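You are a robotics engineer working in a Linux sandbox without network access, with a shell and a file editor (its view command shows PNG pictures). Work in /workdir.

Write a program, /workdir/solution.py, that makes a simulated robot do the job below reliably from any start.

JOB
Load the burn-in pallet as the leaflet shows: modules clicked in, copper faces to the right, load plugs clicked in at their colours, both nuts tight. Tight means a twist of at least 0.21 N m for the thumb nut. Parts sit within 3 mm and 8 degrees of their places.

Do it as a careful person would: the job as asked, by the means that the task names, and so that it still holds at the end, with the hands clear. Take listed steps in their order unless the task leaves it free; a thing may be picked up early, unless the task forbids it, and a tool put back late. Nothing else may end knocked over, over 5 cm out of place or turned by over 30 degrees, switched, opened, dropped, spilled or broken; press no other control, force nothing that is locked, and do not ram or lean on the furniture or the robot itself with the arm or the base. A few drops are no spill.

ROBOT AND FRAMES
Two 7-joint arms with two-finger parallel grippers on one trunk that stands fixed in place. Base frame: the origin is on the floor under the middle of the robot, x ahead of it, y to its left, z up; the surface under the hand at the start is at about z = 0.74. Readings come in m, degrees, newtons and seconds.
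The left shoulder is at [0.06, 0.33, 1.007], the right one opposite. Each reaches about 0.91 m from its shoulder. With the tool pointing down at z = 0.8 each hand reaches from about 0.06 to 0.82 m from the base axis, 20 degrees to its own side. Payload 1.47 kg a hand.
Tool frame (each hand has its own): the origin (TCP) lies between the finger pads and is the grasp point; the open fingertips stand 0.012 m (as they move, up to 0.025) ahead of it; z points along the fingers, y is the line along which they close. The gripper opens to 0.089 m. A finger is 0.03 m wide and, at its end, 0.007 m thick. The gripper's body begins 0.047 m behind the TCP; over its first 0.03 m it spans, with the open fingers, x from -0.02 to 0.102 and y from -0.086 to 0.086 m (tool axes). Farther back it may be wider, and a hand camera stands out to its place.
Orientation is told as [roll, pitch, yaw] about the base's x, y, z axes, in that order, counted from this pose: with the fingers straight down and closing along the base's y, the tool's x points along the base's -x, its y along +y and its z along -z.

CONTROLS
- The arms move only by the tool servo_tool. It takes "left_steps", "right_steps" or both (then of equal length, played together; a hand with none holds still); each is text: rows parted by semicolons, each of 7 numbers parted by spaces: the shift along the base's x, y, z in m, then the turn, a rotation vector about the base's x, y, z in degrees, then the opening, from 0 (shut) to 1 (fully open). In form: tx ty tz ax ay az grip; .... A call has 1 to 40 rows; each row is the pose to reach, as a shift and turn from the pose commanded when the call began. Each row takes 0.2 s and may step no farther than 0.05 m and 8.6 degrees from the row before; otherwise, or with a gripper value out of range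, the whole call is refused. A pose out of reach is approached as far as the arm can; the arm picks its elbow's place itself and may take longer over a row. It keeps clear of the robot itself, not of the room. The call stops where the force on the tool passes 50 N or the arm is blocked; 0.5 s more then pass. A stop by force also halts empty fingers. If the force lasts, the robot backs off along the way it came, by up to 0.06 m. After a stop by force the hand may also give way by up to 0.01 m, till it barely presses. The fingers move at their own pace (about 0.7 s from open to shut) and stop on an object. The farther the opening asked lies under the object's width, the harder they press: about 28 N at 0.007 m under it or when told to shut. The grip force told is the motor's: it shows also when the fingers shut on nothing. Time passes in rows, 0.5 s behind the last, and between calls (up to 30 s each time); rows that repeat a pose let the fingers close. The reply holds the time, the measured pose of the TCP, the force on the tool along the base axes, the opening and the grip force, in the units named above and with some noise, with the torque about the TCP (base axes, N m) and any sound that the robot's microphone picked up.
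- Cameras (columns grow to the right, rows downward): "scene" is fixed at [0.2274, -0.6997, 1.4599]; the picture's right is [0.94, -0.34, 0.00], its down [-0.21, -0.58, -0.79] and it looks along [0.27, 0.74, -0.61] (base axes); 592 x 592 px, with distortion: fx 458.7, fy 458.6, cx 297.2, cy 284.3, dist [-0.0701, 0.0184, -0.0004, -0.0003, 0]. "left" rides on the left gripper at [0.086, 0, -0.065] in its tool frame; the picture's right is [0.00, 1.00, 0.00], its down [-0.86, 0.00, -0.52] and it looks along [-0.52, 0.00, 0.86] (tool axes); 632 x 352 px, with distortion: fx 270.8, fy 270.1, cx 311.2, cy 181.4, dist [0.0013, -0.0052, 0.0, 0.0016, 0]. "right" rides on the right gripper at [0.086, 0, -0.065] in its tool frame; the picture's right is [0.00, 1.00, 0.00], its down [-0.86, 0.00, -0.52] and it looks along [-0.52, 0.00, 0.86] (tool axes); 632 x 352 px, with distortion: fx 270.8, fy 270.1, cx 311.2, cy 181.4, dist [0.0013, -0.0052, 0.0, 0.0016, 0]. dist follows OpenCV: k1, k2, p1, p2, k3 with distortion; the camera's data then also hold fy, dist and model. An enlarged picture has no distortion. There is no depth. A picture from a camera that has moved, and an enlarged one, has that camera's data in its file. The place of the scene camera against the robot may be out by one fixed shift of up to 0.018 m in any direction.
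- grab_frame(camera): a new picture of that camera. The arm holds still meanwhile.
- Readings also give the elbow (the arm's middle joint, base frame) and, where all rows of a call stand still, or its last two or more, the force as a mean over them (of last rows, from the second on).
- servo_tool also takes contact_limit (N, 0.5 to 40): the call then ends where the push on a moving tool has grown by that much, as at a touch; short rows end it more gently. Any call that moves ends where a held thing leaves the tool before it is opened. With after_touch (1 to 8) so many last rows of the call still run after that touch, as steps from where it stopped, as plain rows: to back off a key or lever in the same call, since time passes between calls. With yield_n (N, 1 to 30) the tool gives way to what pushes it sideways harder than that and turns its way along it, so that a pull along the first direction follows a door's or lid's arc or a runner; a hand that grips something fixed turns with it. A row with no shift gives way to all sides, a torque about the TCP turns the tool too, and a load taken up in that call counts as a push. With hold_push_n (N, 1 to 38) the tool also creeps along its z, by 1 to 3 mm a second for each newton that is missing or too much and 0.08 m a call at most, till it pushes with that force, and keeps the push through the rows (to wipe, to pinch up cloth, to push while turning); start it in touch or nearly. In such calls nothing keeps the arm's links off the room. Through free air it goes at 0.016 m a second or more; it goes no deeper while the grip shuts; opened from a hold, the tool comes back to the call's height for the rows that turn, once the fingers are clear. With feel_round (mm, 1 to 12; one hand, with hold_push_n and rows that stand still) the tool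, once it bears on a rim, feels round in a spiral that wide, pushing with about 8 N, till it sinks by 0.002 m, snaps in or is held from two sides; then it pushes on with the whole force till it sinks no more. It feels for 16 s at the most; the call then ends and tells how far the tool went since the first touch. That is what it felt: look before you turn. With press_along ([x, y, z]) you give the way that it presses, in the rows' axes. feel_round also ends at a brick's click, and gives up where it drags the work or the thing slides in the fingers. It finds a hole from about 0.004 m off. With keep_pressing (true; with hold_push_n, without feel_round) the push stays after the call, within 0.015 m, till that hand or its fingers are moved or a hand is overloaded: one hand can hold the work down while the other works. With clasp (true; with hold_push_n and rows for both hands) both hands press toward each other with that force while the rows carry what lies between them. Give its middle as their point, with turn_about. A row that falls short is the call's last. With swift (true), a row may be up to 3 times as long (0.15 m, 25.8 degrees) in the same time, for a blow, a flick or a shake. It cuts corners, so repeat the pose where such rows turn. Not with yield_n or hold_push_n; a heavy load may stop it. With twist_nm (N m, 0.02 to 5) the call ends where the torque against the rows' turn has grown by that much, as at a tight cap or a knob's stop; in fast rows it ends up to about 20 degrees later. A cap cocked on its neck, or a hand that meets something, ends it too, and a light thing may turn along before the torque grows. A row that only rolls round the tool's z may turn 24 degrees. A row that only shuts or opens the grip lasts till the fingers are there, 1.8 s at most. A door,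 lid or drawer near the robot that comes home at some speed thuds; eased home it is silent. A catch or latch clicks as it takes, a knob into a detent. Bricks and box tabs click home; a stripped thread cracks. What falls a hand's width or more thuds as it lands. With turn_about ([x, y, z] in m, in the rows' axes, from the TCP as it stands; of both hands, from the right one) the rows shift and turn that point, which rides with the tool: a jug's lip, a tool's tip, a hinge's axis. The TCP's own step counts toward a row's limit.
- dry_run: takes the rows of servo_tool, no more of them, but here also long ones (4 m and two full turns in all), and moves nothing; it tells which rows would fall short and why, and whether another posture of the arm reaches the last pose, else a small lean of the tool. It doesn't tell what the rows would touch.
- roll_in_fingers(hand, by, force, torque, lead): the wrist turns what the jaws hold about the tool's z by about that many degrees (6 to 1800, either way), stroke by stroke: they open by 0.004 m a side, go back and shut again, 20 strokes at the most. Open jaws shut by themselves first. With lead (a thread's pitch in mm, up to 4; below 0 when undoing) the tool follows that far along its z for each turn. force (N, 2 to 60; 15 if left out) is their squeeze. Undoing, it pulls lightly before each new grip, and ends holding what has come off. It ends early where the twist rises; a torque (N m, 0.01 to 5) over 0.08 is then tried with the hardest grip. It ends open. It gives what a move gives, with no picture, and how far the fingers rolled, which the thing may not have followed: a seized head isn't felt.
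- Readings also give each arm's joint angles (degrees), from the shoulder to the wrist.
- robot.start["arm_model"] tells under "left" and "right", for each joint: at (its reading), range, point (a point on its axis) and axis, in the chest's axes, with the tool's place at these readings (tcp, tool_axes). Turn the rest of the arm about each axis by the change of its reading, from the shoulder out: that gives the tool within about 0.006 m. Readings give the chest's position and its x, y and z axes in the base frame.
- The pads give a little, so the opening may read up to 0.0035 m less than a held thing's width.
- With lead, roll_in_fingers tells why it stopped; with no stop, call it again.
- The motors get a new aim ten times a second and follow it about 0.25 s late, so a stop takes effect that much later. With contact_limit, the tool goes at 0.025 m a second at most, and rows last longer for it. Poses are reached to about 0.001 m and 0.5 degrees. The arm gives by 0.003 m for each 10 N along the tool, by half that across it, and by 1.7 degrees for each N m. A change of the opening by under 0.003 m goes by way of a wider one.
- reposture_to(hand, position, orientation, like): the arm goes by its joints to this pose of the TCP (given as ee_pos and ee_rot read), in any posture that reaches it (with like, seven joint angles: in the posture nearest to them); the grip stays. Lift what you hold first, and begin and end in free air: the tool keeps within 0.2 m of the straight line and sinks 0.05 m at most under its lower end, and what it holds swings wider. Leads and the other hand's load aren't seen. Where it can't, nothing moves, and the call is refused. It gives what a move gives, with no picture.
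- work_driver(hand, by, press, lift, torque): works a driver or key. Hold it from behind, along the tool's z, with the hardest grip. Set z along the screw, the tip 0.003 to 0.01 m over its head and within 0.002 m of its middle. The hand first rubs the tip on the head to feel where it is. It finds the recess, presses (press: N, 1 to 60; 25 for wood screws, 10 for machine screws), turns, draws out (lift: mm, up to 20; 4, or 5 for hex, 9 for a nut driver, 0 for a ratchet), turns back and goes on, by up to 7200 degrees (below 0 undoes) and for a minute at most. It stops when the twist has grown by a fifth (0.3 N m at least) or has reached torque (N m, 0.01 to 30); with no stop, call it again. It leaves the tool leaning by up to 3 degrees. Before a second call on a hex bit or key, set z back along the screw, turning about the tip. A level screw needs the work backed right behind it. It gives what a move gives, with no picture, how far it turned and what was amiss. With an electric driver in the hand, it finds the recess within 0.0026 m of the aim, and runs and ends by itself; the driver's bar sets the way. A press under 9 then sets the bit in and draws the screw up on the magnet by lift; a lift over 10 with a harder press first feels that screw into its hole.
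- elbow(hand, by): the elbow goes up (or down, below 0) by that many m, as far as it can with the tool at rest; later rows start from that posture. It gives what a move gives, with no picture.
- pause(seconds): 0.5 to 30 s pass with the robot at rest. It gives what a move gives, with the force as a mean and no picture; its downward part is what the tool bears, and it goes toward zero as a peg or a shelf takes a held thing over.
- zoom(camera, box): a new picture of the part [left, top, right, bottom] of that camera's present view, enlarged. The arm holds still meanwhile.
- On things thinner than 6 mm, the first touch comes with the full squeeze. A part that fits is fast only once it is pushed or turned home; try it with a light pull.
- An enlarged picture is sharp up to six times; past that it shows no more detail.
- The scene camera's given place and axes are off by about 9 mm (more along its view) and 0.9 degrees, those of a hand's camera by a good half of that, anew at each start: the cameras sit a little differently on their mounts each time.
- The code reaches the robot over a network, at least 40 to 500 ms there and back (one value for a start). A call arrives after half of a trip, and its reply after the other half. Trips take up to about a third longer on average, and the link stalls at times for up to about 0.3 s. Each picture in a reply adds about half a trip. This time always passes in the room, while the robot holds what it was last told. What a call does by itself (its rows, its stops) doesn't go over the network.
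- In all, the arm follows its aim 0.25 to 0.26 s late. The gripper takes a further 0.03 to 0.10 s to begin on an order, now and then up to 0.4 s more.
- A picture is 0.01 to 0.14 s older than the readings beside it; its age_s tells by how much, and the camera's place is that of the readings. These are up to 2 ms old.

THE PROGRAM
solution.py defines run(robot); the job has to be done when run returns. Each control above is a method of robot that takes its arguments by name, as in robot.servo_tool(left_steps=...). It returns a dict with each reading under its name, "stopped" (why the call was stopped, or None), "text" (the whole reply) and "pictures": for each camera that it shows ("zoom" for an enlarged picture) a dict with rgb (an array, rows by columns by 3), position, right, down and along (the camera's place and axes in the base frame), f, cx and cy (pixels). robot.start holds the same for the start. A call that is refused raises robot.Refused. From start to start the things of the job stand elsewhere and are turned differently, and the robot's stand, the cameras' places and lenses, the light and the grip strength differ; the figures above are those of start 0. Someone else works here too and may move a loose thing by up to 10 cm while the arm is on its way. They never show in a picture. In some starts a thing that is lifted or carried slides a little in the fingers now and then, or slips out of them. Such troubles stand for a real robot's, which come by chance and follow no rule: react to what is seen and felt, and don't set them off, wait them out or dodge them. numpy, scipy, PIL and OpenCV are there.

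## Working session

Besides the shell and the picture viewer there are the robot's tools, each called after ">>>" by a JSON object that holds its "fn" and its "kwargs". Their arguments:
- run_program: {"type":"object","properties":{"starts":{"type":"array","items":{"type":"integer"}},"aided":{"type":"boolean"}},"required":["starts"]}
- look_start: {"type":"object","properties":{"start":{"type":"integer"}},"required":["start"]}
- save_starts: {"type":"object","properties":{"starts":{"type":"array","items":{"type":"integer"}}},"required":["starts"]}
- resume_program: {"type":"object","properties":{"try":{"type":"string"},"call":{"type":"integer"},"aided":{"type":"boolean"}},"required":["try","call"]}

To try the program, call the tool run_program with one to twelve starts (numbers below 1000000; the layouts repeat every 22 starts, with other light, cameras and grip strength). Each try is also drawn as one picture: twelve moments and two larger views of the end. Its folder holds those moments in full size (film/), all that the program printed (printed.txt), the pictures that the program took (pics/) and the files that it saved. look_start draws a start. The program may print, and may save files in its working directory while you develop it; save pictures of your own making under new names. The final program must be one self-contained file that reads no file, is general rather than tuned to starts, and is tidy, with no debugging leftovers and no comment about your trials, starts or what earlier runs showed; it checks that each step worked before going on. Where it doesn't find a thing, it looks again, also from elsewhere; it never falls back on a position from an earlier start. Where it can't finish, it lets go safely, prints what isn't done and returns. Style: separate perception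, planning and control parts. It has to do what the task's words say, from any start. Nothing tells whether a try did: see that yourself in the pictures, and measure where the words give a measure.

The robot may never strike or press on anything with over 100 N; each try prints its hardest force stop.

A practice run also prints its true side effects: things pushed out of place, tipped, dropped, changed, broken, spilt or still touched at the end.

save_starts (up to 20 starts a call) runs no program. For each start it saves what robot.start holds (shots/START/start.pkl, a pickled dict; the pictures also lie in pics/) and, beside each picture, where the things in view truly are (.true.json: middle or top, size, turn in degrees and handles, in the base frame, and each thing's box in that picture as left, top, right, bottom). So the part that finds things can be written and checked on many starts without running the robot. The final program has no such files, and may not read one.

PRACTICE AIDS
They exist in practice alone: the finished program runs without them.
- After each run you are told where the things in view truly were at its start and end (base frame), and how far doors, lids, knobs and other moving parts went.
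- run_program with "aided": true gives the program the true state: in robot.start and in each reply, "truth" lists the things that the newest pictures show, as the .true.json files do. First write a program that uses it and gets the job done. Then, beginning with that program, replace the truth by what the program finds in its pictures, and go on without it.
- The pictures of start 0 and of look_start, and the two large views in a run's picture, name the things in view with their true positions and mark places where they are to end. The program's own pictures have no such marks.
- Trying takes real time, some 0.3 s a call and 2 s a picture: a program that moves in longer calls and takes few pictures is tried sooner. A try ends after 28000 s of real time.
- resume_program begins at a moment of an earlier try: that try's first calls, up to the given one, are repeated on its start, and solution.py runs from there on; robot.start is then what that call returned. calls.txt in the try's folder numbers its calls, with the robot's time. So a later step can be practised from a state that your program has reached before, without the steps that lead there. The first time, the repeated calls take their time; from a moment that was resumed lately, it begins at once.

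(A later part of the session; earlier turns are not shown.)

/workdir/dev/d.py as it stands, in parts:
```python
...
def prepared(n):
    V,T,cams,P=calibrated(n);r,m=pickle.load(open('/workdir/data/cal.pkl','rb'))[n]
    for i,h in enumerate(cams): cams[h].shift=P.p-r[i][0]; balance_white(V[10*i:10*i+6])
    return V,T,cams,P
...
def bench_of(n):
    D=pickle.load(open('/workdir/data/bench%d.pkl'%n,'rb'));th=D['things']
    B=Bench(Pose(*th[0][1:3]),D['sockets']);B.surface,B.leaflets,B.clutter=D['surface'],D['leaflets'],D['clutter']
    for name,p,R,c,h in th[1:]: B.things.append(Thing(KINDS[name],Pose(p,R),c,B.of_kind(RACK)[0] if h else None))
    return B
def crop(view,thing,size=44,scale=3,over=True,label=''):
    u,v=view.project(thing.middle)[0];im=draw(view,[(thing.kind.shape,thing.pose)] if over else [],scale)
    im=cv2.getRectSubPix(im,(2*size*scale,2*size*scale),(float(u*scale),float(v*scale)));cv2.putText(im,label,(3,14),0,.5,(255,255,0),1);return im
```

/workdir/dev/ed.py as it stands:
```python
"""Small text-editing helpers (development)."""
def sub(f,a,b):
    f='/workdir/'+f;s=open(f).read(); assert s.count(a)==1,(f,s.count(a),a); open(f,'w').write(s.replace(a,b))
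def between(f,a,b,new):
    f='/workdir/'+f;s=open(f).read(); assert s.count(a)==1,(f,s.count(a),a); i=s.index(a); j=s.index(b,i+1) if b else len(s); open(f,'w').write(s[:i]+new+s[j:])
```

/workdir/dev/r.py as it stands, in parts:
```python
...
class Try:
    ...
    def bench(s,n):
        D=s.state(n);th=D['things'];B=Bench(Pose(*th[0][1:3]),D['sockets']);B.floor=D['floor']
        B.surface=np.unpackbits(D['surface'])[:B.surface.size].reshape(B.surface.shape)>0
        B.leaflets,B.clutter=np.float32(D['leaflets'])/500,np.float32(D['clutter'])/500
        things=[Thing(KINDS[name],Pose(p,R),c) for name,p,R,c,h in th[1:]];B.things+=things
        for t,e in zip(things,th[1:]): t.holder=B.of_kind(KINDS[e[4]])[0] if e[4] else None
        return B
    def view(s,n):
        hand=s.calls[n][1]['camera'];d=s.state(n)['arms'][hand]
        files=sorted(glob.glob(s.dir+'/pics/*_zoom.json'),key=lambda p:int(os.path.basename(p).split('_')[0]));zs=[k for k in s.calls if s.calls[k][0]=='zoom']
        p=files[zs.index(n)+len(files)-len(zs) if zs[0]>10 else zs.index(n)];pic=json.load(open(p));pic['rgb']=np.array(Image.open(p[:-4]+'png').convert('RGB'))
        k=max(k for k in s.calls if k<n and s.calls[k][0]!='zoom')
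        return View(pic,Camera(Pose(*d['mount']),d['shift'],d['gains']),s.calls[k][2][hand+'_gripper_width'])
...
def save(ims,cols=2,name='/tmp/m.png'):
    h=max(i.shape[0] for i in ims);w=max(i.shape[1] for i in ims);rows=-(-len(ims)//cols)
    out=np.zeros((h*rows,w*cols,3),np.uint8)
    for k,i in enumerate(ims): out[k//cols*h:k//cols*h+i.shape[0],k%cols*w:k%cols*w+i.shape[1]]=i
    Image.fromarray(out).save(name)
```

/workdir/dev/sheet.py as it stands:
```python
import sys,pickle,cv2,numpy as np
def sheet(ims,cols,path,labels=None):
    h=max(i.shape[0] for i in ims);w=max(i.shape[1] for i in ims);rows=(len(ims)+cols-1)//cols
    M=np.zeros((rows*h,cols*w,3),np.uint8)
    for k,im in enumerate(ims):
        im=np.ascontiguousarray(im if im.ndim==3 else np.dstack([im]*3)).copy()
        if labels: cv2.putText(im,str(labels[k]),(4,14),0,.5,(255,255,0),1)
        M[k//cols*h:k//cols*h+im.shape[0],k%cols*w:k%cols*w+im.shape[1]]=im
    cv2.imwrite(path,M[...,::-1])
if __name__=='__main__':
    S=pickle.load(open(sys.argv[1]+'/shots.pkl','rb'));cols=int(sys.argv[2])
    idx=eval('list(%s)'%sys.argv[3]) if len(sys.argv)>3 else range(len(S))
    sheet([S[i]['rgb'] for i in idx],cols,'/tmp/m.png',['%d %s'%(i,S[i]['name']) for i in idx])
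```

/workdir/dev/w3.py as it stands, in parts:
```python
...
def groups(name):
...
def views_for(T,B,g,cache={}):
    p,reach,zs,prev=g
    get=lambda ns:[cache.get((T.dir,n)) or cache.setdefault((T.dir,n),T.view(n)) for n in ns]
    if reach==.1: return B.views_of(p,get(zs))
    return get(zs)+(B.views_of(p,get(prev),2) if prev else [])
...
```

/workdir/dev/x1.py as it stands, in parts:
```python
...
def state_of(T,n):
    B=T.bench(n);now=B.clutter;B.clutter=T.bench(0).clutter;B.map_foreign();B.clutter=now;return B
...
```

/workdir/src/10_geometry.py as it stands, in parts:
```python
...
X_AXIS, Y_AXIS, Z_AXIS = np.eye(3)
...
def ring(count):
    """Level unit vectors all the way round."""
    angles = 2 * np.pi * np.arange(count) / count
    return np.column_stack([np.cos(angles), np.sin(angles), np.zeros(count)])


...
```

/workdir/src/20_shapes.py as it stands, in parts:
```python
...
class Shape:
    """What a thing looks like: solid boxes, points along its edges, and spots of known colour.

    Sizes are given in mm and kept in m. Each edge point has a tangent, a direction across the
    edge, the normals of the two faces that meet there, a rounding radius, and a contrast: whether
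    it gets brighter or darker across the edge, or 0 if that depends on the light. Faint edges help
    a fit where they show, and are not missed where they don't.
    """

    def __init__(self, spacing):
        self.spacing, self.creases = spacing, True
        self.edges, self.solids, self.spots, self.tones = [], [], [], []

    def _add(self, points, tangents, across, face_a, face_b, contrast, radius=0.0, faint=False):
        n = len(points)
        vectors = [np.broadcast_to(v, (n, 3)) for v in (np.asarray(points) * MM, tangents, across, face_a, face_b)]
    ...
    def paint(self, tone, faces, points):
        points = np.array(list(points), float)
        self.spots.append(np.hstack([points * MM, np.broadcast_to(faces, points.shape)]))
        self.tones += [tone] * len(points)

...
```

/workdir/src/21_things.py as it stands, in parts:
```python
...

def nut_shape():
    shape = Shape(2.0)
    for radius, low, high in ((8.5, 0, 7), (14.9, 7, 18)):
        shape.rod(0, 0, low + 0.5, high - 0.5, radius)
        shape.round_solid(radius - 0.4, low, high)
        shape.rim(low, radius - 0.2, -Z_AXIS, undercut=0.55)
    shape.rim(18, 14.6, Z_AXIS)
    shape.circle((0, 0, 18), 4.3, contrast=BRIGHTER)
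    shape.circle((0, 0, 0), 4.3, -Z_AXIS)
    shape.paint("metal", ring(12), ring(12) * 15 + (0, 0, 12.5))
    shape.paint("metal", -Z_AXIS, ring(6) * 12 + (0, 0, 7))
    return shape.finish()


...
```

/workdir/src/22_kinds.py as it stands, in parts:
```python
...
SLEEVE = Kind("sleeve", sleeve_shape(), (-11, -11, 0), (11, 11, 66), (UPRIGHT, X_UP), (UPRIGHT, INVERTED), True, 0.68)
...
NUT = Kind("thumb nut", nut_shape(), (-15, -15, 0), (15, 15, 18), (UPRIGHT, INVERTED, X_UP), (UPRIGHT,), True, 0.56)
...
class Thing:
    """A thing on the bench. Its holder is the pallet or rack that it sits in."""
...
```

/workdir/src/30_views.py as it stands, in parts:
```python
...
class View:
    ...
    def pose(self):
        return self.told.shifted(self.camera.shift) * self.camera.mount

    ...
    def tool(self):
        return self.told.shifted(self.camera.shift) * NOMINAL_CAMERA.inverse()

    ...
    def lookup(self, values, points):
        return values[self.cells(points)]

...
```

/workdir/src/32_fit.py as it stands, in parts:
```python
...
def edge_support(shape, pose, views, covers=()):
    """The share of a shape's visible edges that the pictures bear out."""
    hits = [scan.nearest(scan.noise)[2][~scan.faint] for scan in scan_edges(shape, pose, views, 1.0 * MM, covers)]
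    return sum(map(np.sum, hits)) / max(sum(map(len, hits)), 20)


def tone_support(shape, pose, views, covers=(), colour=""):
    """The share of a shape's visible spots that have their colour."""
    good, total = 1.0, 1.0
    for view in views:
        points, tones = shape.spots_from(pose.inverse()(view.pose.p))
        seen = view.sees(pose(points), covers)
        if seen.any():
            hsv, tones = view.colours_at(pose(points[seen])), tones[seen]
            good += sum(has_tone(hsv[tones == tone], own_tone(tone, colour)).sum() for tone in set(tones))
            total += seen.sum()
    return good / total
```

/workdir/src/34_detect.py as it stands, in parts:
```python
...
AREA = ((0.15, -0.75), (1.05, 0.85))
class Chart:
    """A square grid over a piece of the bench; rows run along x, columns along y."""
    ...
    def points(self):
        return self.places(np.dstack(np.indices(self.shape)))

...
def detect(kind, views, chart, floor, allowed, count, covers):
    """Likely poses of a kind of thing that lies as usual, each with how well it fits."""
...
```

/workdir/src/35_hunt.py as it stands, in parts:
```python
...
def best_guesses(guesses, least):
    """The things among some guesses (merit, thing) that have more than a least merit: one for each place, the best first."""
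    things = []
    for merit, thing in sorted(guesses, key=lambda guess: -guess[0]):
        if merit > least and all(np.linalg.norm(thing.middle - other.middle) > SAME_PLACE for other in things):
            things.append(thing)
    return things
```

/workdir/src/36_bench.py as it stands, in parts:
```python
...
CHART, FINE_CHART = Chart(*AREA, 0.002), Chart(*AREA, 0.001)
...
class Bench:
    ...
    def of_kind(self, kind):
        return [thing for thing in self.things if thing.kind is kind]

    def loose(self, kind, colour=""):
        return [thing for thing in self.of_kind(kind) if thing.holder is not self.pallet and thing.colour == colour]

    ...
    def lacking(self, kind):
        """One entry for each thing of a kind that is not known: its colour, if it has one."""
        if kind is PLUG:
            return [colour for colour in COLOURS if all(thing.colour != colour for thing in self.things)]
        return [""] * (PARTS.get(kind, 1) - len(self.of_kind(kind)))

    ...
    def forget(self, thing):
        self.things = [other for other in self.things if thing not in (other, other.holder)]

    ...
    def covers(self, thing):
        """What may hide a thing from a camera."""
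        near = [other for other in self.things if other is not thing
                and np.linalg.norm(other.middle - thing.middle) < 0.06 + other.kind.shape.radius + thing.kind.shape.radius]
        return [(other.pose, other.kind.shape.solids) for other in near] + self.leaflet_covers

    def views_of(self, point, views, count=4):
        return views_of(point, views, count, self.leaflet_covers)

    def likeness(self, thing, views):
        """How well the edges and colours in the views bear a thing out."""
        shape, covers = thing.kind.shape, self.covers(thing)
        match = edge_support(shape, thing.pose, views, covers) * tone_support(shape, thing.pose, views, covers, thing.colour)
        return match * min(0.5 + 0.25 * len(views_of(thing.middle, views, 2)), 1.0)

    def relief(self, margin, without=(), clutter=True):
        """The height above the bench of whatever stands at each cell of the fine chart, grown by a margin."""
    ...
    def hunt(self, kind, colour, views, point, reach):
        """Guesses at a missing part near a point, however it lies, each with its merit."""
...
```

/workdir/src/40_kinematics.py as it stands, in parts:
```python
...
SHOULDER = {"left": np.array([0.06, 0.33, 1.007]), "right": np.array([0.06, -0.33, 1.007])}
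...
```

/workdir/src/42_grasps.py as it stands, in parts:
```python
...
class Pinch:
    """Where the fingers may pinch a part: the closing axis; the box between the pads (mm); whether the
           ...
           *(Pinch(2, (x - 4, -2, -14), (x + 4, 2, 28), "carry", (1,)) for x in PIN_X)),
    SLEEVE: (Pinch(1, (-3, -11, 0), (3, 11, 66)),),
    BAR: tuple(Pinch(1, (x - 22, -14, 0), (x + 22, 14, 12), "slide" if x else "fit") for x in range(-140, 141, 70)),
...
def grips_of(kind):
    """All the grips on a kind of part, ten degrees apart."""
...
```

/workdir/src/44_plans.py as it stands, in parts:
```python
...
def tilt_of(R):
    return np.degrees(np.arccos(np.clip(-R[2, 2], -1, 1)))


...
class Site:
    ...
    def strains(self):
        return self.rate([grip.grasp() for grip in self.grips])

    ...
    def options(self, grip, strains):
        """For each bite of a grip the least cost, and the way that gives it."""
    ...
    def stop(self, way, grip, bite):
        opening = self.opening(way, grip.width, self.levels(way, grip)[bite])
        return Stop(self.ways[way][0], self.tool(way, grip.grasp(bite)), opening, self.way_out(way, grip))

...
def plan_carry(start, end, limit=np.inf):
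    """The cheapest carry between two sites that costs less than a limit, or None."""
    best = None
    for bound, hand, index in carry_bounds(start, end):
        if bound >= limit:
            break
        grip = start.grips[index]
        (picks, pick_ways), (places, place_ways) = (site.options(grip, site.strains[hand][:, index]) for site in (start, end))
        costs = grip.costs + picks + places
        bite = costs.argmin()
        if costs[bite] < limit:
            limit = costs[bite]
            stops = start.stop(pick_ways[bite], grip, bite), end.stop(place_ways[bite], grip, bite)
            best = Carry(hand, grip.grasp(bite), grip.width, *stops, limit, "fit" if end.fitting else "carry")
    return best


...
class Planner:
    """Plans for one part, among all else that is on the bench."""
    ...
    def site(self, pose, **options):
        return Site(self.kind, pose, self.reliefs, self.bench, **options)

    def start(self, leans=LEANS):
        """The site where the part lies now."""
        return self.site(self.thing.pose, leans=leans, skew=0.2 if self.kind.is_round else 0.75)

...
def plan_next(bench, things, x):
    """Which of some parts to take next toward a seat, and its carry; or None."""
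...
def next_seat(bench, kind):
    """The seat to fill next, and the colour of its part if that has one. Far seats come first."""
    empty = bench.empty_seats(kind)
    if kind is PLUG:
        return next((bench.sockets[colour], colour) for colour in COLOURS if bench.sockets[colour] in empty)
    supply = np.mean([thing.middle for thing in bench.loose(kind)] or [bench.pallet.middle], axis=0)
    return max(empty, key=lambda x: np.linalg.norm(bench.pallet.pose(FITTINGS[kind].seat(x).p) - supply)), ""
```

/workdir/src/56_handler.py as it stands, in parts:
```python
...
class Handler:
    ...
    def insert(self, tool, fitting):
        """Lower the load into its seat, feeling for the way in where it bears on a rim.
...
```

```bash
cd /workdir/dev; cat u3.py; sed -n 262,314p ../runs/022_start11/log.txt | cut -c1-220; cat > x3.py <<'EOF'
from r import *
T=Try('022_start8');zs=[k for k in T.calls if T.calls[k][0]=='zoom' and 60<k<76];print(zs)
ims=[T.view(k).rgb for k in zs[-4:]]
T=Try('022_start11');zs=[k for k in T.calls if T.calls[k][0]=='zoom' and 170<k<201];print(zs)
ims+=[T.view(k).rgb for k in zs[-6:]]
save(ims,2)
EOF
python3 x3.py
```

```text
from r import *
np.set_printoptions(precision=1,suppress=True)
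def show(c): return c and '%s %s w%.0f c%.1f pick %s t%.0f -> %s t%.0f'%(c.use,c.hand,c.width*1e3,c.cost,c.pick.tool.p*1e3,tilt_of(c.pick.tool.R),c.place.tool.p*1e3,tilt_of(c.place.tool.R))
for name,n,kind in (('018_start0',273,PLUG),('018_start6',130,MODULE),('018_start7',300,PLUG)):
    T=Try(name);n=max(k for k in T.states if k<=n);B=T.bench(n)
    zs=[k for k in T.calls if T.calls[k][0]=='zoom' and k<=n][-5:]
    x,colour=next_seat(B,kind);things=B.loose(kind,colour);print(name,n,[(str(t),t.middle*1e3,t.pose.R[2]) for t in things])
    B.map_clutter([T.view(k) for k in zs])
    t0=time.time();p=plan_next(B,things,x);print(show(p and p[1]),time.time()-t0)
== ADVANCE thumb nut call 167 t 509 real 715 cpu 100
== ODD thumb nut@P(746.6 355.2 739.8 y0.0 t0.0) edge P(384.6 257.9 753.8 y-128.0 t0.0) up [0. 0. 1.]
> run thumb nut@P(746.6 355.2 739.8 y0.0 t0.0) Carry(carry left w30 c0.7 Stop(P(744.9 354.7 771.3 y-165.0 t10.0) o46) Stop(P(384.4 259.6 785.3 y97.0 t10.0) o46)) None
  #168 515s servo l n15  [745.5 355.8 884.4] [0.0, 10.1, -165.1] F [ 0.1 -0.3  0.1] w45.6 q [-5 40  5 76 -7 53 17] 
  #169 520s servo l n18 contact=3.0 [745.3 354.8 801.6] [-0.1, 10.1, -165.1] F [ 0.3 -0.7 -0.6] w45.6 q [-4 46  4 80 -8 44 18] 
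  #170 zoom l 
  = confirm thumb nut True views 1 match 0.75 d[-0.2 -0.2  0. ] r[0. 0. 0.]  cpu0.0
  #171 523s servo l n10 contact=3.0 [745.1 355.2 770.4] [-0.1, 10.1, -165.1] F [-0.1 -0.5  0.7] w45.6 q  
  #172 525s servo l n2  [745.1 355.  770.7] [-0.1, 10.1, -165.1] F [ 0.1  0.3 -0.2] w29.7 q  
  #173 zoom l 
  = squared_by_pads actual d[-0.7  0.4 -0.5] r[-0.  -0.2 -0.1] kept d[-0.7  0.  -0.5] r[ 0.  -0.2  0. ] cpu0.0
  #174 527s servo l n4  [743.5 355.5 791.5] [-0.1, 10.1, -165.1] F [-0.3  0.2 -1.5] w29.7 q  
> set_down Stop(P(384.4 259.6 785.3 y97.0 t10.0) o46)
  #175 532s servo l n20  [384.  259.5 892.6] [0.2, 9.9, 97.4] F [ 0.   0.3 -0.1] w29.7 q [-10 -23  17 152  21  50 -91] 
  #176 536s servo l n17 contact=3.0 [384.  260.1 815.6] [0.2, 9.9, 96.9] F [ 0.2 -0.1 -0.3] w29.7 q [ -8 -11  18 157  24  32 -94] 
  #177 zoom l 
  = pose_in_fingers n 246 same cpu0.2
  = look_at_load thumb nut  cpu0.2
  #178 540s servo l n18 contact=3.0 [384.6 259.3 784.5] [-0.1, 10.3, 96.9] F [-0.3  0.3  0.8] w29.7 q [ -7  -4  18 158  27  25 -97] ["stopped in row 11 (left hand): the force on the tool changed by as much as was asked; 
  #179 541s servo l n2  [384.6 259.3 784.6] [-0.1, 10.3, 96.9] F [0. 0. 0.] w45.6 q  
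  #180 544s servo l n6  [383.9 259.  816.6] [-0.1, 10.3, 96.9] F [ 0.3 -0.1  0.2] w45.6 q  
> refresh [384.6 257.9 762.8] thumb nut
> look_round [384.6 257.9 762.8]
  #181 550s servo l n26  [379.6 246.8 935.1] [0.1, 10.0, -112.4] F [-0.1  0.1 -0.3] w0.0 q [-38 -44  53 146  27  63  60] 
  #182 zoom l 
  #183 553s servo l n8  [344.  158.2 897.6] [-0.1, 43.9, -112.5] F [-0.4 -0.2 -0.5] w0.0 q  
  #184 zoom l 
  #185 559s servo l n25  [376.9 268.  934.7] [-0.2, 10.0, 127.5] F [-0.1 -0.1 -0.1] w0.0 q [  3 -33   3 154  11  52 -52] 
  #186 zoom l 
  = follow_pallet True d[-0.1  0.   0. ] r[ 0.  0. -0.] sup 0.87 n 2150
  = confirm power module True views 2 match 0.90 d[-0. -0.  0.] r[0.  0.  0.1] truth-est [-0.4 -0.3  0.2] yaw -167.0 tilt 0 cpu0.1
  = add: lacking [('thumb nut', 1)] 
  = add: lacking [('thumb nut', 1)] 
  = hunt  thumb nut at [384.6 257.9 762.8] reach 0.17 views 3 -> 0.49 [413.1 360.6 795.8] up [-77.5 -60.  -19.9]  | 0.46 [482.1 226.6 773.6] up [ 96.5 -22.2 -13.7]  | 0.40 [416.9 197.1 771.7] up [100.    0.2  -0.9]  cpu5
> look_round [413.1 360.6 795.8]
  #187 572s servo l n26  [407.  287.2 918. ] [0.1, 30.7, -95.0] F [ 0.  -0.3 -1. ] w0.0 q [-43 -30  63 142  -3  57 101] 
  #188 zoom l 
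  #189 580s servo l n31  [386.2 458.8 897.7] [4.2, 41.3, 112.0] F [-0.4 -0.3 -0.4] w0.0 q [  -5   -4  -37  137   36   71 -131] 
  #190 581s servo l n2  [384.6 464.3 897.4] [0.2, 43.8, 105.4] F [-0.5 -1.  -0.8] w0.0 q  
  #191 zoom l 
  #192 587s servo l n25  [404.4 352.5 934.2] [0.0, 9.9, -134.9] F [ 1.  -0.1  0.6] w0.0 q [-24 -30  23 150   6  50  38] 
  #193 zoom l 
  = hunt  thumb nut at [413.1 360.6 795.8] reach 0.04 views 5 -> 0.46 [411.1 386.7 798.2] up [-63.7  76.9   5.4]  | 0.35 [425.2 376.3 754.8] up [100.   0.   0.]  cpu6.7
> look_round [482.1 226.6 773.6]
  #194 597s servo l n9  [452.5 160.6 917.4] [-0.1, 31.0, -113.8] F [0.1 0.2 0.2] w0.0 q  
  #195 zoom l 
  #196 604s servo l n26  [386.4 317.1 889.5] [-0.2, 54.9, 136.2] F [-0.1  0.7  0.2] w0.0 q [ 31 -57 -71 178   1  11 -79] 
  #197 605s servo l n2 contact=3.0 [387.2 318.1 887. ] [-0.2, 54.8, 136.2] F [-0.2 -0.1 -0.7] w0.0 q  
  #198 zoom l 
  #199 610s servo l n15  [487.7 333.3 897.5] [0.2, 44.0, 86.3] F [-0.4  0.7 -0.2] w0.0 q [ 86 -48 -96 125  -5  60 -98] 
  #200 zoom l 
  = hunt  thumb nut at [482.1 226.6 773.6] reach 0.04 views 5 -> 0.52 [501.9 177.1 771.4] up [ 63.4  55.6 -53.7]  | 0.41 [481.  225.6 775.5] up [ 92.1 -37.3 -11. ]  | 0.33 [436.4 205.5 780.9] up [-80.9  58.8   1.6]  cpu7
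== ADVANCE thumb nut call 200 t 610 real 831 cpu 123
[64, 67, 70, 72, 74]
[173, 177, 182, 184, 186, 188, 191, 193, 195, 198, 200]
```

View /tmp/m.png

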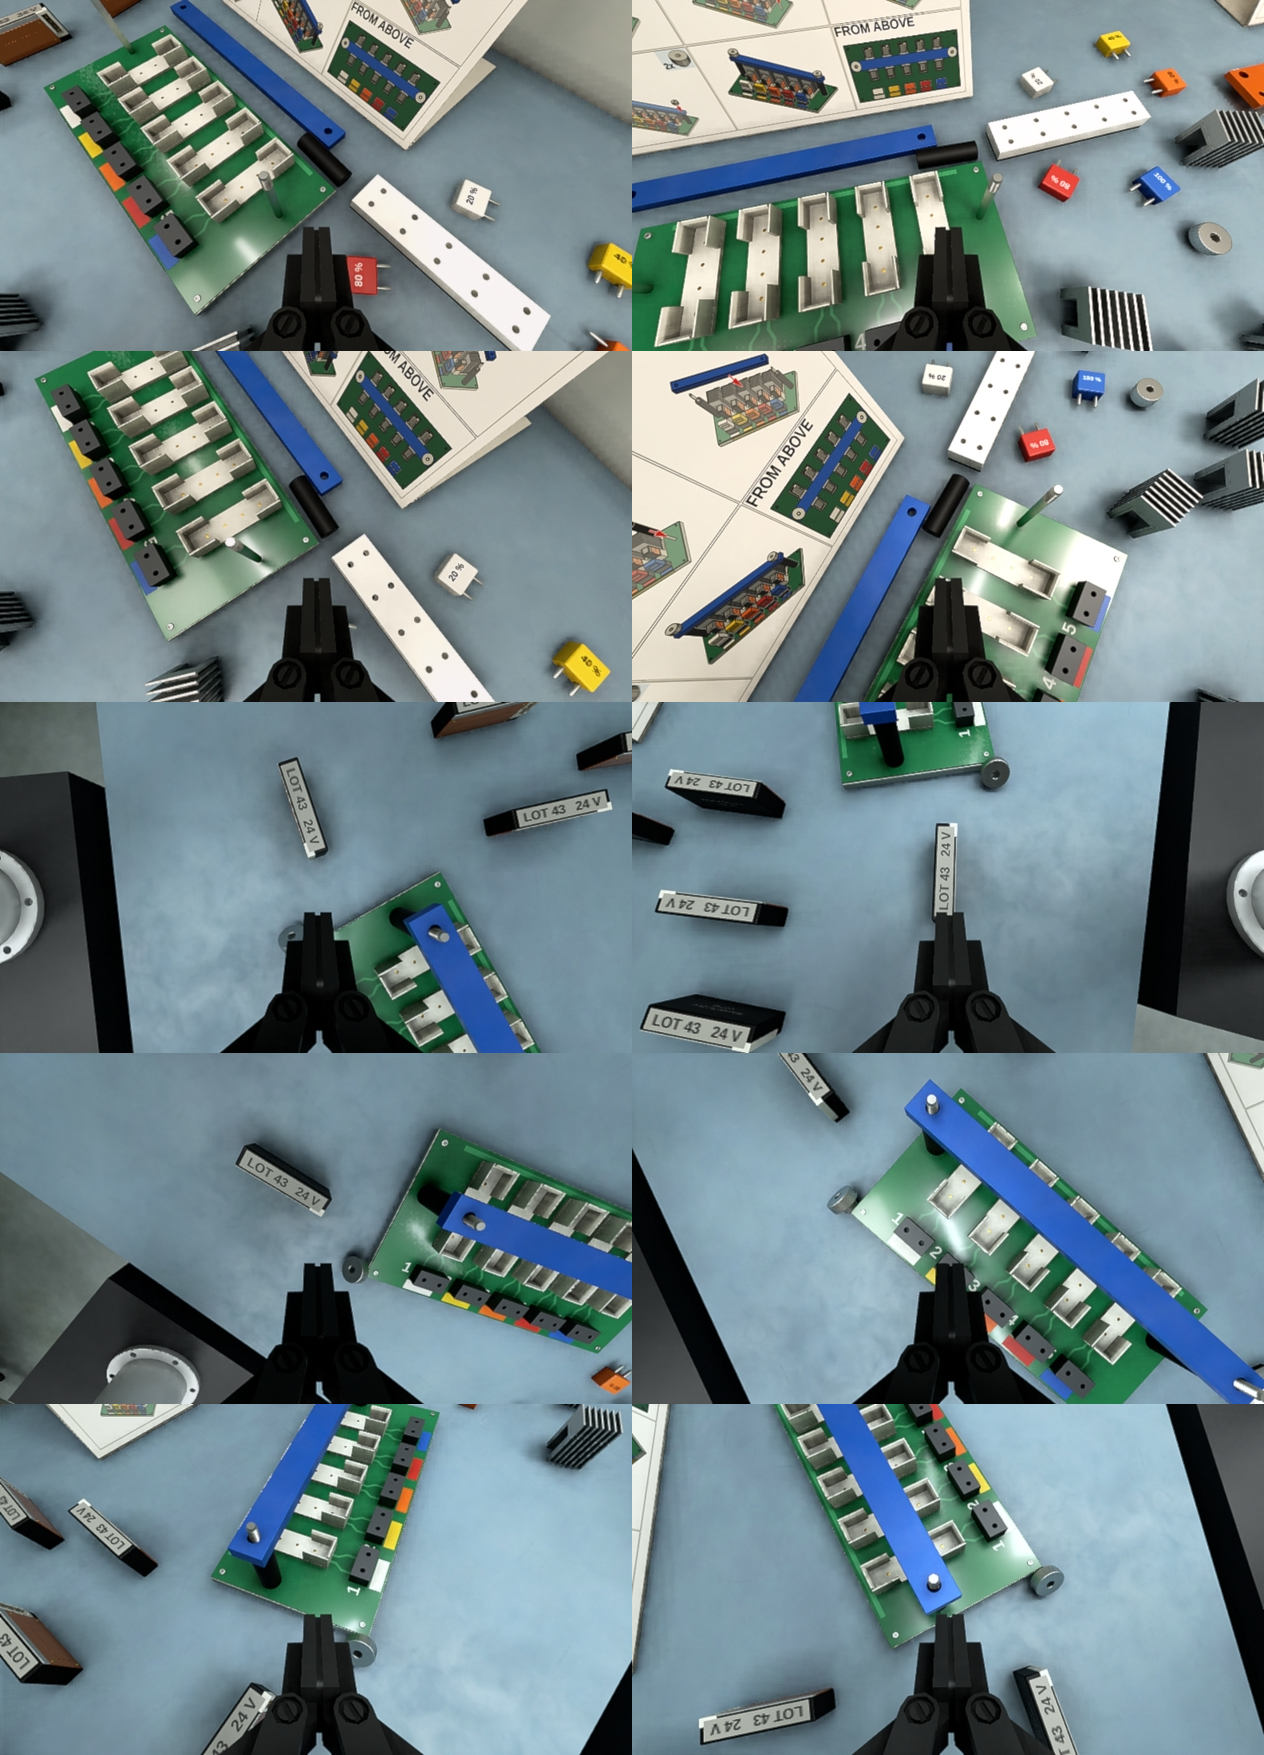

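```bash
cd /workdir; cat > /tmp/e.py <<'EOF'
import sys; sys.path.insert(0,'/workdir/dev')
from ed import *
sub('src/42_grasps.py','''    SLEEVE: (Pinch(1, (-3, -11, 0), (3, 11, 66)),),''','''    SLEEVE: (Pinch(1, (-3, -11, 0), (3, 11, 66)), Pinch(2, (-10, -10, 0), (10, 10, 66), "carry", (0,))),''')
EOF
python3 /tmp/e.py; cd dev; cat > x4.py <<'EOF'
from r import *
np.set_printoptions(precision=1,suppress=True)
def show(c): return c and '%s %s w%.0f c%.1f pick %s t%.0f o%.0f -> %s t%.0f'%(c.use,c.hand,c.width*1e3,c.cost,c.pick.tool.p*1e3,tilt_of(c.pick.tool.R),c.pick.opening*1e3,c.place.tool.p*1e3,tilt_of(c.place.tool.R))
G=grips_of(SLEEVE);print(len(G),sum(g.use=='carry' for g in G))
for name,n,kind in (('022_start8',113,SLEEVE),):
    T=Try(name);n=max(k for k in T.states if k<=n);B=T.bench(n)
    x,colour=next_seat(B,kind);things=B.loose(kind,colour);print(name,n,[(str(t),t.middle*1e3,t.pose.R[2]) for t in things])
    t0=time.time();P=Planner(B,things[0]);s=P.start()
    ok=[]
    for hand in SHOULDER:
        for i,g in enumerate(s.grips):
            c,w=s.options(g,s.strains[hand][:,i]);c=c+g.costs
            if np.isfinite(c.min()): ok.append((round(c.min(),1),hand,i,g.use,g.bites[c.argmin()]*1e3,s.stop(w[c.argmin()],g,c.argmin()).tool.p*1e3))
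    print(len(ok),*sorted(ok,key=lambda e:e[0])[:8],time.time()-t0,sep='\n')
    t0=time.time();p=plan_next(B,things,x);print(show(p and p[1]),time.time()-t0)
EOF
(timeout 570 python3 x4.py > /tmp/x4.txt 2>&1 &); cat > x5.py <<'EOF'
from x1 import *
name='022_start11';T=Try(name)
for k,g in enumerate(groups(name)[:34]):
    p,reach,zs,prev=g
    if np.abs(p-(.39,.27,0))[:2].max()>reach+.01: continue
    B=state_of(T,zs[0]);V=views_for(T,B,g)
    if not B.lacking(NUT): B.forget(min(B.of_kind(NUT),key=lambda t:np.linalg.norm(t.middle-(.385,.258,.75))))
    r=B.hunt(NUT,'',V,p,reach)
    print(k,p,reach,zs,['%.2f %s'%(m,(t.middle*1e3).round()) for t in best_guesses(r,.42) for m,u in r if u is t],flush=True)
EOF
timeout 500 python3 x5.py; cat /tmp/x4.txt
```

```text
0 [0.3846 0.2579 0.7628] 0.17 [182, 184, 186] ['0.71 [385. 264. 753.]', '0.51 [417. 197. 763.]', '0.46 [478. 223. 772.]', '0.45 [412. 358. 795.]']
20 [0.45   0.35   0.7398] 0.1 [312, 314, 316, 318, 320, 322, 326, 328, 330, 332, 334, 336] ['0.68 [384. 264. 752.]', '0.56 [413. 377. 796.]', '0.43 [548. 249. 771.]']
```

```bash
cd /workdir/dev; timeout 560 python3 t5.py "range(0,20)" > /tmp/t5.txt 2>&1; cat /tmp/x4.txt; grep -c layout /tmp/t5.txt; grep -v "^layout.*missing \[\]" /tmp/t5.txt | cut -c1-150
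```

```text
144 72
022_start8 113 [('sleeve', array([ 695.9, -168.1,  750.7]), array([1., 0., 0.]))]
28
(np.float64(5.0), 'right', 85, 'carry', array([16.1,  9.8, 33. ]), array([ 695.5, -168.1,  769.5]))
(np.float64(5.0), 'right', 103, 'carry', array([-16.1,  -9.8,  33. ]), array([ 695.5, -168.1,  769.5]))
(np.float64(5.0), 'right', 121, 'carry', array([16.1, -9.8, 33. ]), array([ 695.5, -168.1,  769.5]))
(np.float64(5.0), 'right', 139, 'carry', array([-16.1,   9.8,  33. ]), array([ 695.5, -168.1,  769.5]))
(np.float64(5.3), 'right', 87, 'carry', array([18.8,  6.2, 33. ]), array([ 694.8, -168. ,  770.5]))
(np.float64(5.3), 'right', 105, 'carry', array([-18.8,  -6.2,  33. ]), array([ 694.8, -168. ,  770.5]))
(np.float64(5.3), 'right', 123, 'carry', array([18.8, -6.2, 33. ]), array([ 694.8, -168. ,  770.5]))
(np.float64(5.3), 'right', 141, 'carry', array([-18.8,   6.2,  33. ]), array([ 694.8, -168. ,  770.5]))
8.894490242004395
carry right w66 c5.0 pick [ 695.5 -168.1  769.5] t20 o72 -> [424.    5.6 769. ] t5 352.57465839385986
0
```

```bash
cd /workdir; pgrep -af python | head; cat /tmp/t5.txt | head; diff -r src old/src_022 | head -60; free -m
```

```text
diff -r src/21_things.py old/src_022/21_things.py
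131a132
>     shape.paint("metal", Z_AXIS, ring(6) * 9.5 + (0, 0, 18))
diff -r src/22_kinds.py old/src_022/22_kinds.py
66c66
< NUT = Kind("thumb nut", nut_shape(), (-15, -15, 0), (15, 15, 18), (UPRIGHT, INVERTED, X_UP), (UPRIGHT,), True, 0.56)
---
> NUT = Kind("thumb nut", nut_shape(), (-15, -15, 0), (15, 15, 18), (UPRIGHT, INVERTED, X_UP), (UPRIGHT,), True)
85,86c85
<     def overlaps(self, other, share=0.8):
<         """Whether the core of one of two things, a share of its size, reaches into the other's box."""
---
>     def overlaps(self, other):
88c87
<             core = b.pose.inverse()(a.pose(a.kind.middle + np.linspace(0, share, 5)[:, None, None]
---
>             core = b.pose.inverse()(a.pose(a.kind.middle + np.linspace(0, 0.8, 5)[:, None, None]
diff -r src/36_bench.py old/src_022/36_bench.py
235,237c235,236
<         solid = [other for other in self.things if (kind, other.kind) != (SINK, MODULE)]
<         return [(self.merit(thing, views) + FLAT_BONUS * (thing in flat), thing) for thing in tilted + flat
<                 if self.has_room_for(thing, self.of_kind(kind)) and not any(thing.overlaps(other, 0.5) for other in solid)]
---
>         return [(self.merit(thing, views) + FLAT_BONUS * (thing in flat), thing)
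>                 for thing in tilted + flat if self.has_room_for(thing, self.of_kind(kind))]
diff -r src/42_grasps.py old/src_022/42_grasps.py
30c30
<     SLEEVE: (Pinch(1, (-3, -11, 0), (3, 11, 66)), Pinch(2, (-10, -10, 0), (10, 10, 66), "carry", (0,))),
---
>     SLEEVE: (Pinch(1, (-3, -11, 0), (3, 11, 66)),),
               total        used        free      shared  buff/cache   available
Mem:            3987         269        3808          13          65        3717
Swap:              0           0           0
```

```bash
cd /workdir; cat > /tmp/e.py <<'EOF'
import sys; sys.path.insert(0,'/workdir/dev')
from ed import *
sub('src/44_plans.py','''        (picks, pick_ways), (places, place_ways) = (site.options(grip, site.strains[hand][:, index]) for site in (start, end))
        costs = grip.costs + picks + places
''','''        picks, pick_ways = start.options(grip, start.strains[hand][:, index])
        if (grip.costs + picks).min() >= limit:
            continue
        places, place_ways = end.options(grip, end.strains[hand][:, index])
        costs = grip.costs + picks + places
''')
EOF
python3 /tmp/e.py; cd dev; export OMP_NUM_THREADS=1 OPENBLAS_NUM_THREADS=1; (timeout 570 python3 -u t5.py "range(0,20)" > /tmp/t5.txt 2>&1 &); timeout 400 python3 -u x4.py | tail -1; sleep 200; cut -c1-170 /tmp/t5.txt
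```

```text
carry right w66 c5.0 pick [ 695.5 -168.1  769.5] t20 o72 -> [424.    5.6 769. ] t5 32.82327103614807
layout 0 0.82 0.85 0.0 ['w', 'y', 'o', 'r', 'b'] missing [('load plug', ['orange'])] t 7 23 2
     rack 0.89/0.00 module 0.76/0.52 sink 0.77/0.21 plug 0.63/0.57 sleeve 0.80/0.43 bar 0.87/0.00 nut 0.79/0.35 racked ['0.14', '0.23', '0.79', '0.22', '0.17']
layout 1 0.79 0.83 0.1 ['w', 'y', 'o', 'r', 'b'] missing [] t 6 21 1
     rack 0.64/0.18 module 0.68/0.32 sink 0.70/0.19 plug 0.54/0.58 sleeve 0.84/0.73 bar 0.88/0.00 nut 0.74/0.24 racked ['0.11', '0.65', '0.54', '0.58', '0.70']
layout 2 0.84 0.85 -0.3 ['w', 'y', 'o', 'r', 'b'] missing [] t 7 21 1
     rack 0.78/0.00 module 0.82/0.22 sink 0.74/0.25 plug 0.55/0.41 sleeve 0.98/0.78 bar 0.94/0.00 nut 0.68/0.46 racked ['0.84', '0.16', '0.14', '0.19', '0.83']
layout 3 0.85 0.86 0.0 ['w', 'y', 'o', 'r', 'b'] missing [] t 7 22 1
     rack 0.89/0.00 module 0.73/0.54 sink 0.63/0.25 plug 0.61/0.42 sleeve 0.87/0.44 bar 0.88/0.00 nut 0.76/0.32 racked ['0.14', '0.20', '0.78', '0.19', '0.15']
layout 4 0.82 0.85 -0.4 ['w', 'y', 'o', 'r', 'b'] missing [('load plug', ['orange'])] t 6 21 1
     rack 0.85/0.00 module 0.81/0.36 sink 0.79/0.16 plug 0.67/0.40 sleeve 0.85/0.49 bar 0.88/0.00 nut 0.80/0.33 racked ['0.21', '0.13', '0.20', '0.78', '0.20']
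layout 5 0.84 0.85 -0.3 ['w', 'y', 'o', 'r', 'b'] missing [('thumb nut', [''])] t 7 23 1
     rack 0.93/0.00 module 0.85/0.24 sink 0.80/0.23 plug 0.56/0.37 sleeve 0.99/0.74 bar 0.92/0.00 nut 0.74/0.41 racked ['0.07', '0.10', '0.12', '0.12', '0.11']
layout 6 0.85 0.81 0.0 ['w', 'y', 'o', 'r', 'b'] missing [] t 8 21 1
     rack 0.89/0.20 module 0.83/0.20 sink 0.73/0.19 plug 0.59/0.38 sleeve 0.96/0.73 bar 0.88/0.00 nut 0.57/0.34 racked ['0.04', '0.20', '0.59', '0.65', '0.11']
layout 7 0.87 0.81 -0.5 ['w', 'y', 'o', 'r', 'b'] missing [] t 7 21 1
     rack 0.82/0.00 module 0.82/0.40 sink 0.70/0.23 plug 0.65/0.47 sleeve 0.86/0.75 bar 0.90/0.00 nut 0.68/0.33 racked ['0.10', '0.85', '0.19', '0.18', '0.77']
```

```bash
cd /workdir/dev; export OMP_NUM_THREADS=1 OPENBLAS_NUM_THREADS=1; cat load.py; cat > x6.py <<'EOF'
from d import *
from r import save
ims=[]
for n in (5,6):
    V,T,cams,P=prepared(n);S=V[:6]+V[10:16];B=bench_of(n)
    for t in B.of_kind(NUT): B.forget(t)
    chart=Chart(*AREA,CHART.cell);pts=chart.points()
    allowed=CHART.lookup(B.surface,pts)&(FINE_CHART.lookup(B.relief(0.0,clutter=False),pts)==0)
    f=detect(NUT,S,chart,B.floor,allowed,2,B.leaflet_covers)
    for p,m in sorted(f,key=lambda e:-e[1])[:3]:
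        t=Thing(NUT,p);near=B.views_of(t.middle,S);c=B.covers(t)
        print(n,(t.middle*1e3).round(),'%.2f'%m,len(near),'e %.2f t %.2f l %.2f'%(edge_support(NUT.shape,p,near,c),tone_support(NUT.shape,p,near,c),B.likeness(t,near)))
        ims+=[crop(v,t,22,4) for v in near]+[np.zeros((176,176,3),np.uint8)]*(4-len(near))
save(ims,4)
EOF
python3 -u x6.py; sleep 240; tail -n +17 /tmp/t5.txt | cut -c1-170
```

```text
"""Executes the source parts into the importing module (development)."""
import os,glob
os.environ['OPENBLAS_NUM_THREADS']='1'
def load(ns,skip=()):
    for f in sorted(glob.glob('/workdir/src/*.py')):
        if not any(k in f for k in skip): exec(compile(open(f).read(),f,'exec'),ns)
    ns['np'].set_printoptions(precision=4,suppress=True,linewidth=200)
5 [731. 210. 748.] 0.74 4 e 0.80 t 0.93 l 0.74
5 [ 542. -412.  748.] 0.42 4 e 0.83 t 0.50 l 0.42
5 [ 601. -570.  748.] 0.38 2 e 0.31 t 0.75 l 0.23
6 [892. 223. 749.] 0.58 3 e 0.58 t 1.00 l 0.58
6 [ 438. -462.  749.] 0.56 4 e 0.76 t 0.73 l 0.56
6 [406.   3. 749.] 0.35 3 e 0.42 t 0.88 l 0.37
layout 8 0.85 0.85 -0.5 ['w', 'y', 'o', 'r', 'b'] missing [] t 7 21 1
     rack 0.94/0.00 module 0.82/0.22 sink 0.74/0.21 plug 0.62/0.41 sleeve 0.97/0.48 bar 0.89/0.00 nut 0.65/0.38 racked ['0.08', '0.09', '0.14', '0.11', '0.11']
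layout 9 0.83 0.83 0.1 ['w', 'y', 'o', 'r', 'b'] missing [] t 7 20 1
     rack 0.86/0.00 module 0.75/0.29 sink 0.75/0.20 plug 0.65/0.45 sleeve 0.90/0.51 bar 0.87/0.00 nut 0.78/0.28 racked ['0.82', '0.68', '0.20', '0.12', '0.13']
layout 10 0.85 0.84 -0.5 ['w', 'y', 'o', 'r', 'b'] missing [] t 7 20 1
     rack 0.83/0.00 module 0.79/0.23 sink 0.68/0.22 plug 0.62/0.42 sleeve 0.96/0.75 bar 0.90/0.00 nut 0.64/0.27 racked ['0.11', '0.12', '0.62', '0.64', '0.82']
layout 11 0.85 0.86 0.3 ['w', 'y', 'o', 'r', 'b'] missing [] t 7 21 1
     rack 0.96/0.00 module 0.84/0.53 sink 0.75/0.27 plug 0.64/0.38 sleeve 0.94/0.43 bar 0.90/0.00 nut 0.73/0.34 racked ['0.22', '0.19', '0.19', '0.14', '0.16']
layout 12 0.83 0.80 0.0 ['w', 'y', 'o', 'r', 'b'] missing [] t 7 21 1
     rack 0.88/0.00 module 0.75/0.26 sink 0.74/0.23 plug 0.63/0.37 sleeve 0.96/0.50 bar 0.87/0.00 nut 0.75/0.33 racked ['0.15', '0.79', '0.19', '0.63', '0.11']
layout 13 0.85 0.86 -0.1 ['w', 'y', 'o', 'r', 'b'] missing [('heat sink', [''])] t 6 21 1
     rack 0.88/0.00 module 0.78/0.28 sink 0.78/0.14 plug 0.59/0.36 sleeve 0.89/0.51 bar 0.94/0.00 nut 0.79/0.34 racked ['0.13', '0.19', '0.79', '0.59', '0.17']
     ?? heat sink [0.326, -0.258, 0.767] 24.0 heat sink [ 0.4123 -0.1252  0.7663] 137.2350575740514
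layout 14 0.85 0.85 0.3 ['w', 'y', 'o', 'r', 'b'] missing [('thumb nut', [''])] t 8 24 1
     rack 0.79/0.22 module 0.78/0.44 sink 0.73/0.22 plug 0.60/0.43 sleeve 0.89/0.53 bar 0.91/0.00 nut 0.75/0.56 racked ['0.07', '0.13', '0.60', '0.65', '0.82']
layout 15 0.86 0.80 0.4 ['w', 'y', 'o', 'r', 'b'] missing [] t 7 23 1
     rack 0.87/0.00 module 0.77/0.22 sink 0.61/0.15 plug 0.58/0.39 sleeve 0.90/0.48 bar 0.87/0.00 nut 0.79/0.30 racked ['0.12', '0.10', '0.22', '0.59', '0.09']
```

View /tmp/m.png

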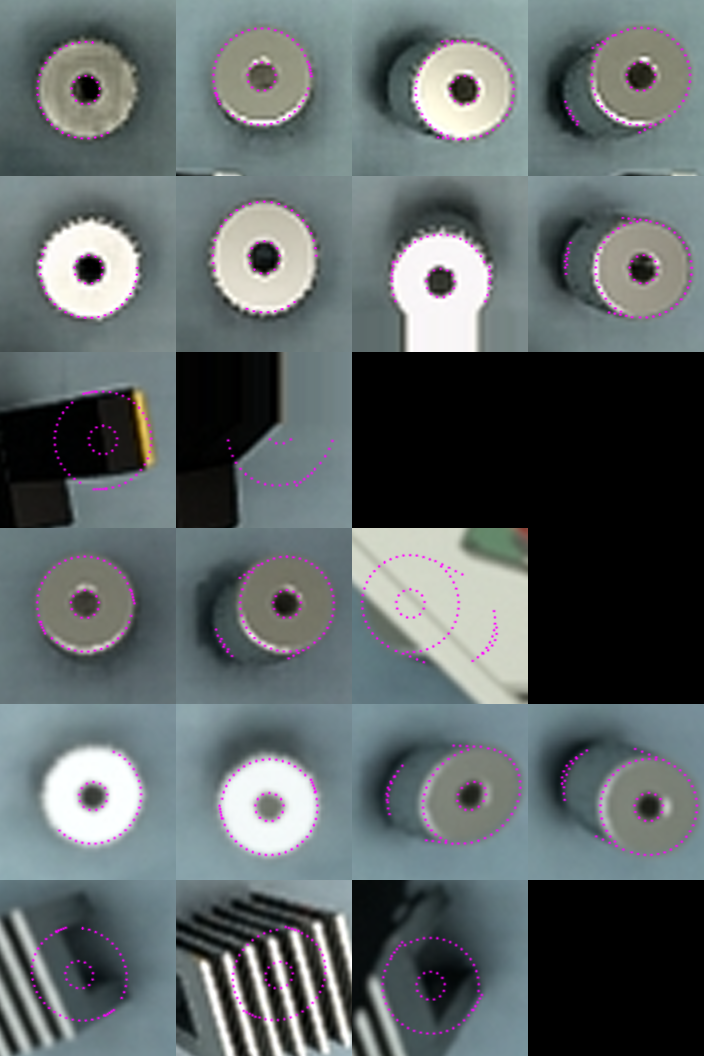

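```bash
cd /workdir; pkill -f "t5.py range"; cat > /tmp/e.py <<'EOF'
import sys; sys.path.insert(0,'/workdir/dev')
from ed import *
sub('src/21_things.py','''    shape.paint("metal", -Z_AXIS, ring(6) * 12 + (0, 0, 7))
''','''    shape.paint("metal", -Z_AXIS, ring(6) * 12 + (0, 0, 7))
    shape.paint("metal", Z_AXIS, ring(6) * 9.5 + (0, 0, 18))
''')
sub('src/21_things.py','''def nut_shape():
    shape = Shape(2.0)''','''def nut_shape():
    shape = Shape(2.0, shine=0.3)''')
sub('src/20_shapes.py','''    a fit where they show, and are not missed where they don't.
''','''    a fit where they show, and are not missed where they don't. The shine is the share of the spots
    that may mirror the bench.
''')
sub('src/20_shapes.py','''    def __init__(self, spacing):
        self.spacing, self.creases = spacing, True''','''    def __init__(self, spacing, shine=0.0):
        self.spacing, self.shine, self.creases = spacing, shine, True''')
sub('src/32_fit.py','''    return good / total
''','''    return min(good / total / (1 - shape.shine), 1.0)
''')
EOF
python3 /tmp/e.py; cd dev; export OMP_NUM_THREADS=1; cat > x7.py <<'EOF'
from d import *
for n in range(20):
    V,T,cams,P=prepared(n);S=V[:6]+V[10:16];B=bench_of(n)
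    for t in B.of_kind(NUT): B.forget(t)
    chart=Chart(*AREA,CHART.cell);pts=chart.points()
    allowed=CHART.lookup(B.surface,pts)&(FINE_CHART.lookup(B.relief(0.0,clutter=False),pts)==0)
    f=detect(NUT,S,chart,B.floor,allowed,2,B.leaflet_covers);o=[]
    for p,m in sorted(f,key=lambda e:-e[1])[:4]:
        t=Thing(NUT,p);near=B.views_of(t.middle,S);o.append('%.2f'%B.likeness(t,near))
    print(n,o,flush=True)
EOF
(timeout 560 python3 -u x1.py 022_start2 022_start3 > /tmp/x1a.txt 2>&1 &) ; timeout 300 python3 -u x7.py; timeout 200 python3 -u x5.py; sleep 30; awk '{for(i=1;i<=NF;i++) if($i=="m" && ($(i+1)>0.53 || $3=="TRUE")) print}' /tmp/x1a.txt | cut -c1-70
```

```text
0 ['0.87', '0.78', '0.32', '0.32']
1 ['0.86', '0.73', '0.31', '0.24']
2 ['0.85', '0.82', '0.30', '0.29']
3 ['0.82', '0.76', '0.33', '0.33']
4 ['0.89', '0.80', '0.37', '0.37']
5 ['0.83', '0.80', '0.45', '0.27']
6 ['0.76', '0.58', '0.18', '0.25']
7 ['0.86', '0.82', '0.26', '0.24']
8 ['0.84', '0.77', '0.30', '0.22']
9 ['0.88', '0.78', '0.37', '0.36']
10 ['0.84', '0.81', '0.27', '0.22']
11 ['0.83', '0.78', '0.38', '0.35']
12 ['0.86', '0.76', '0.39', '0.26']
13 ['0.87', '0.79', '0.35', '0.35']
14 ['0.84', '0.71', '0.30', '0.25']
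15 ['0.86', '0.79', '0.23', '0.33']
16 ['0.81', '0.78', '0.32', '0.23']
17 ['0.82', '0.82', '0.38', '0.31']
18 ['0.86', '0.81', '0.40', '0.38']
19 ['0.84', '0.77', '0.30', '0.11']
0 [0.3846 0.2579 0.7628] 0.17 [182, 184, 186] ['0.53 [385. 264. 753.]', '0.53 [478. 226. 783.]', '0.52 [417. 197. 763.]', '0.46 [412. 360. 795.]']
20 [0.45   0.35   0.7398] 0.1 [312, 314, 316, 318, 320, 322, 326, 328, 330, 332, 334, 336] ['0.67 [385. 264. 752.]', '0.61 [412. 378. 795.]', '0.47 [548. 249. 771.]']
022_start2 26 TRUE  [532. 156. 754.] m 0.75 e 0.75 t 1.00 0.71/1.00 0.
022_start2 29 false [ 612. -254.  806.] m 0.57 e 0.57 t 1.00 0.51/1.00
022_start2 30 false [ 576. -127.  772.] m 0.57 e 0.57 t 1.00 0.50/1.00
022_start2 32 TRUE  [532. 155. 754.] m 0.73 e 0.73 t 1.00 0.66/0.95 0.
```

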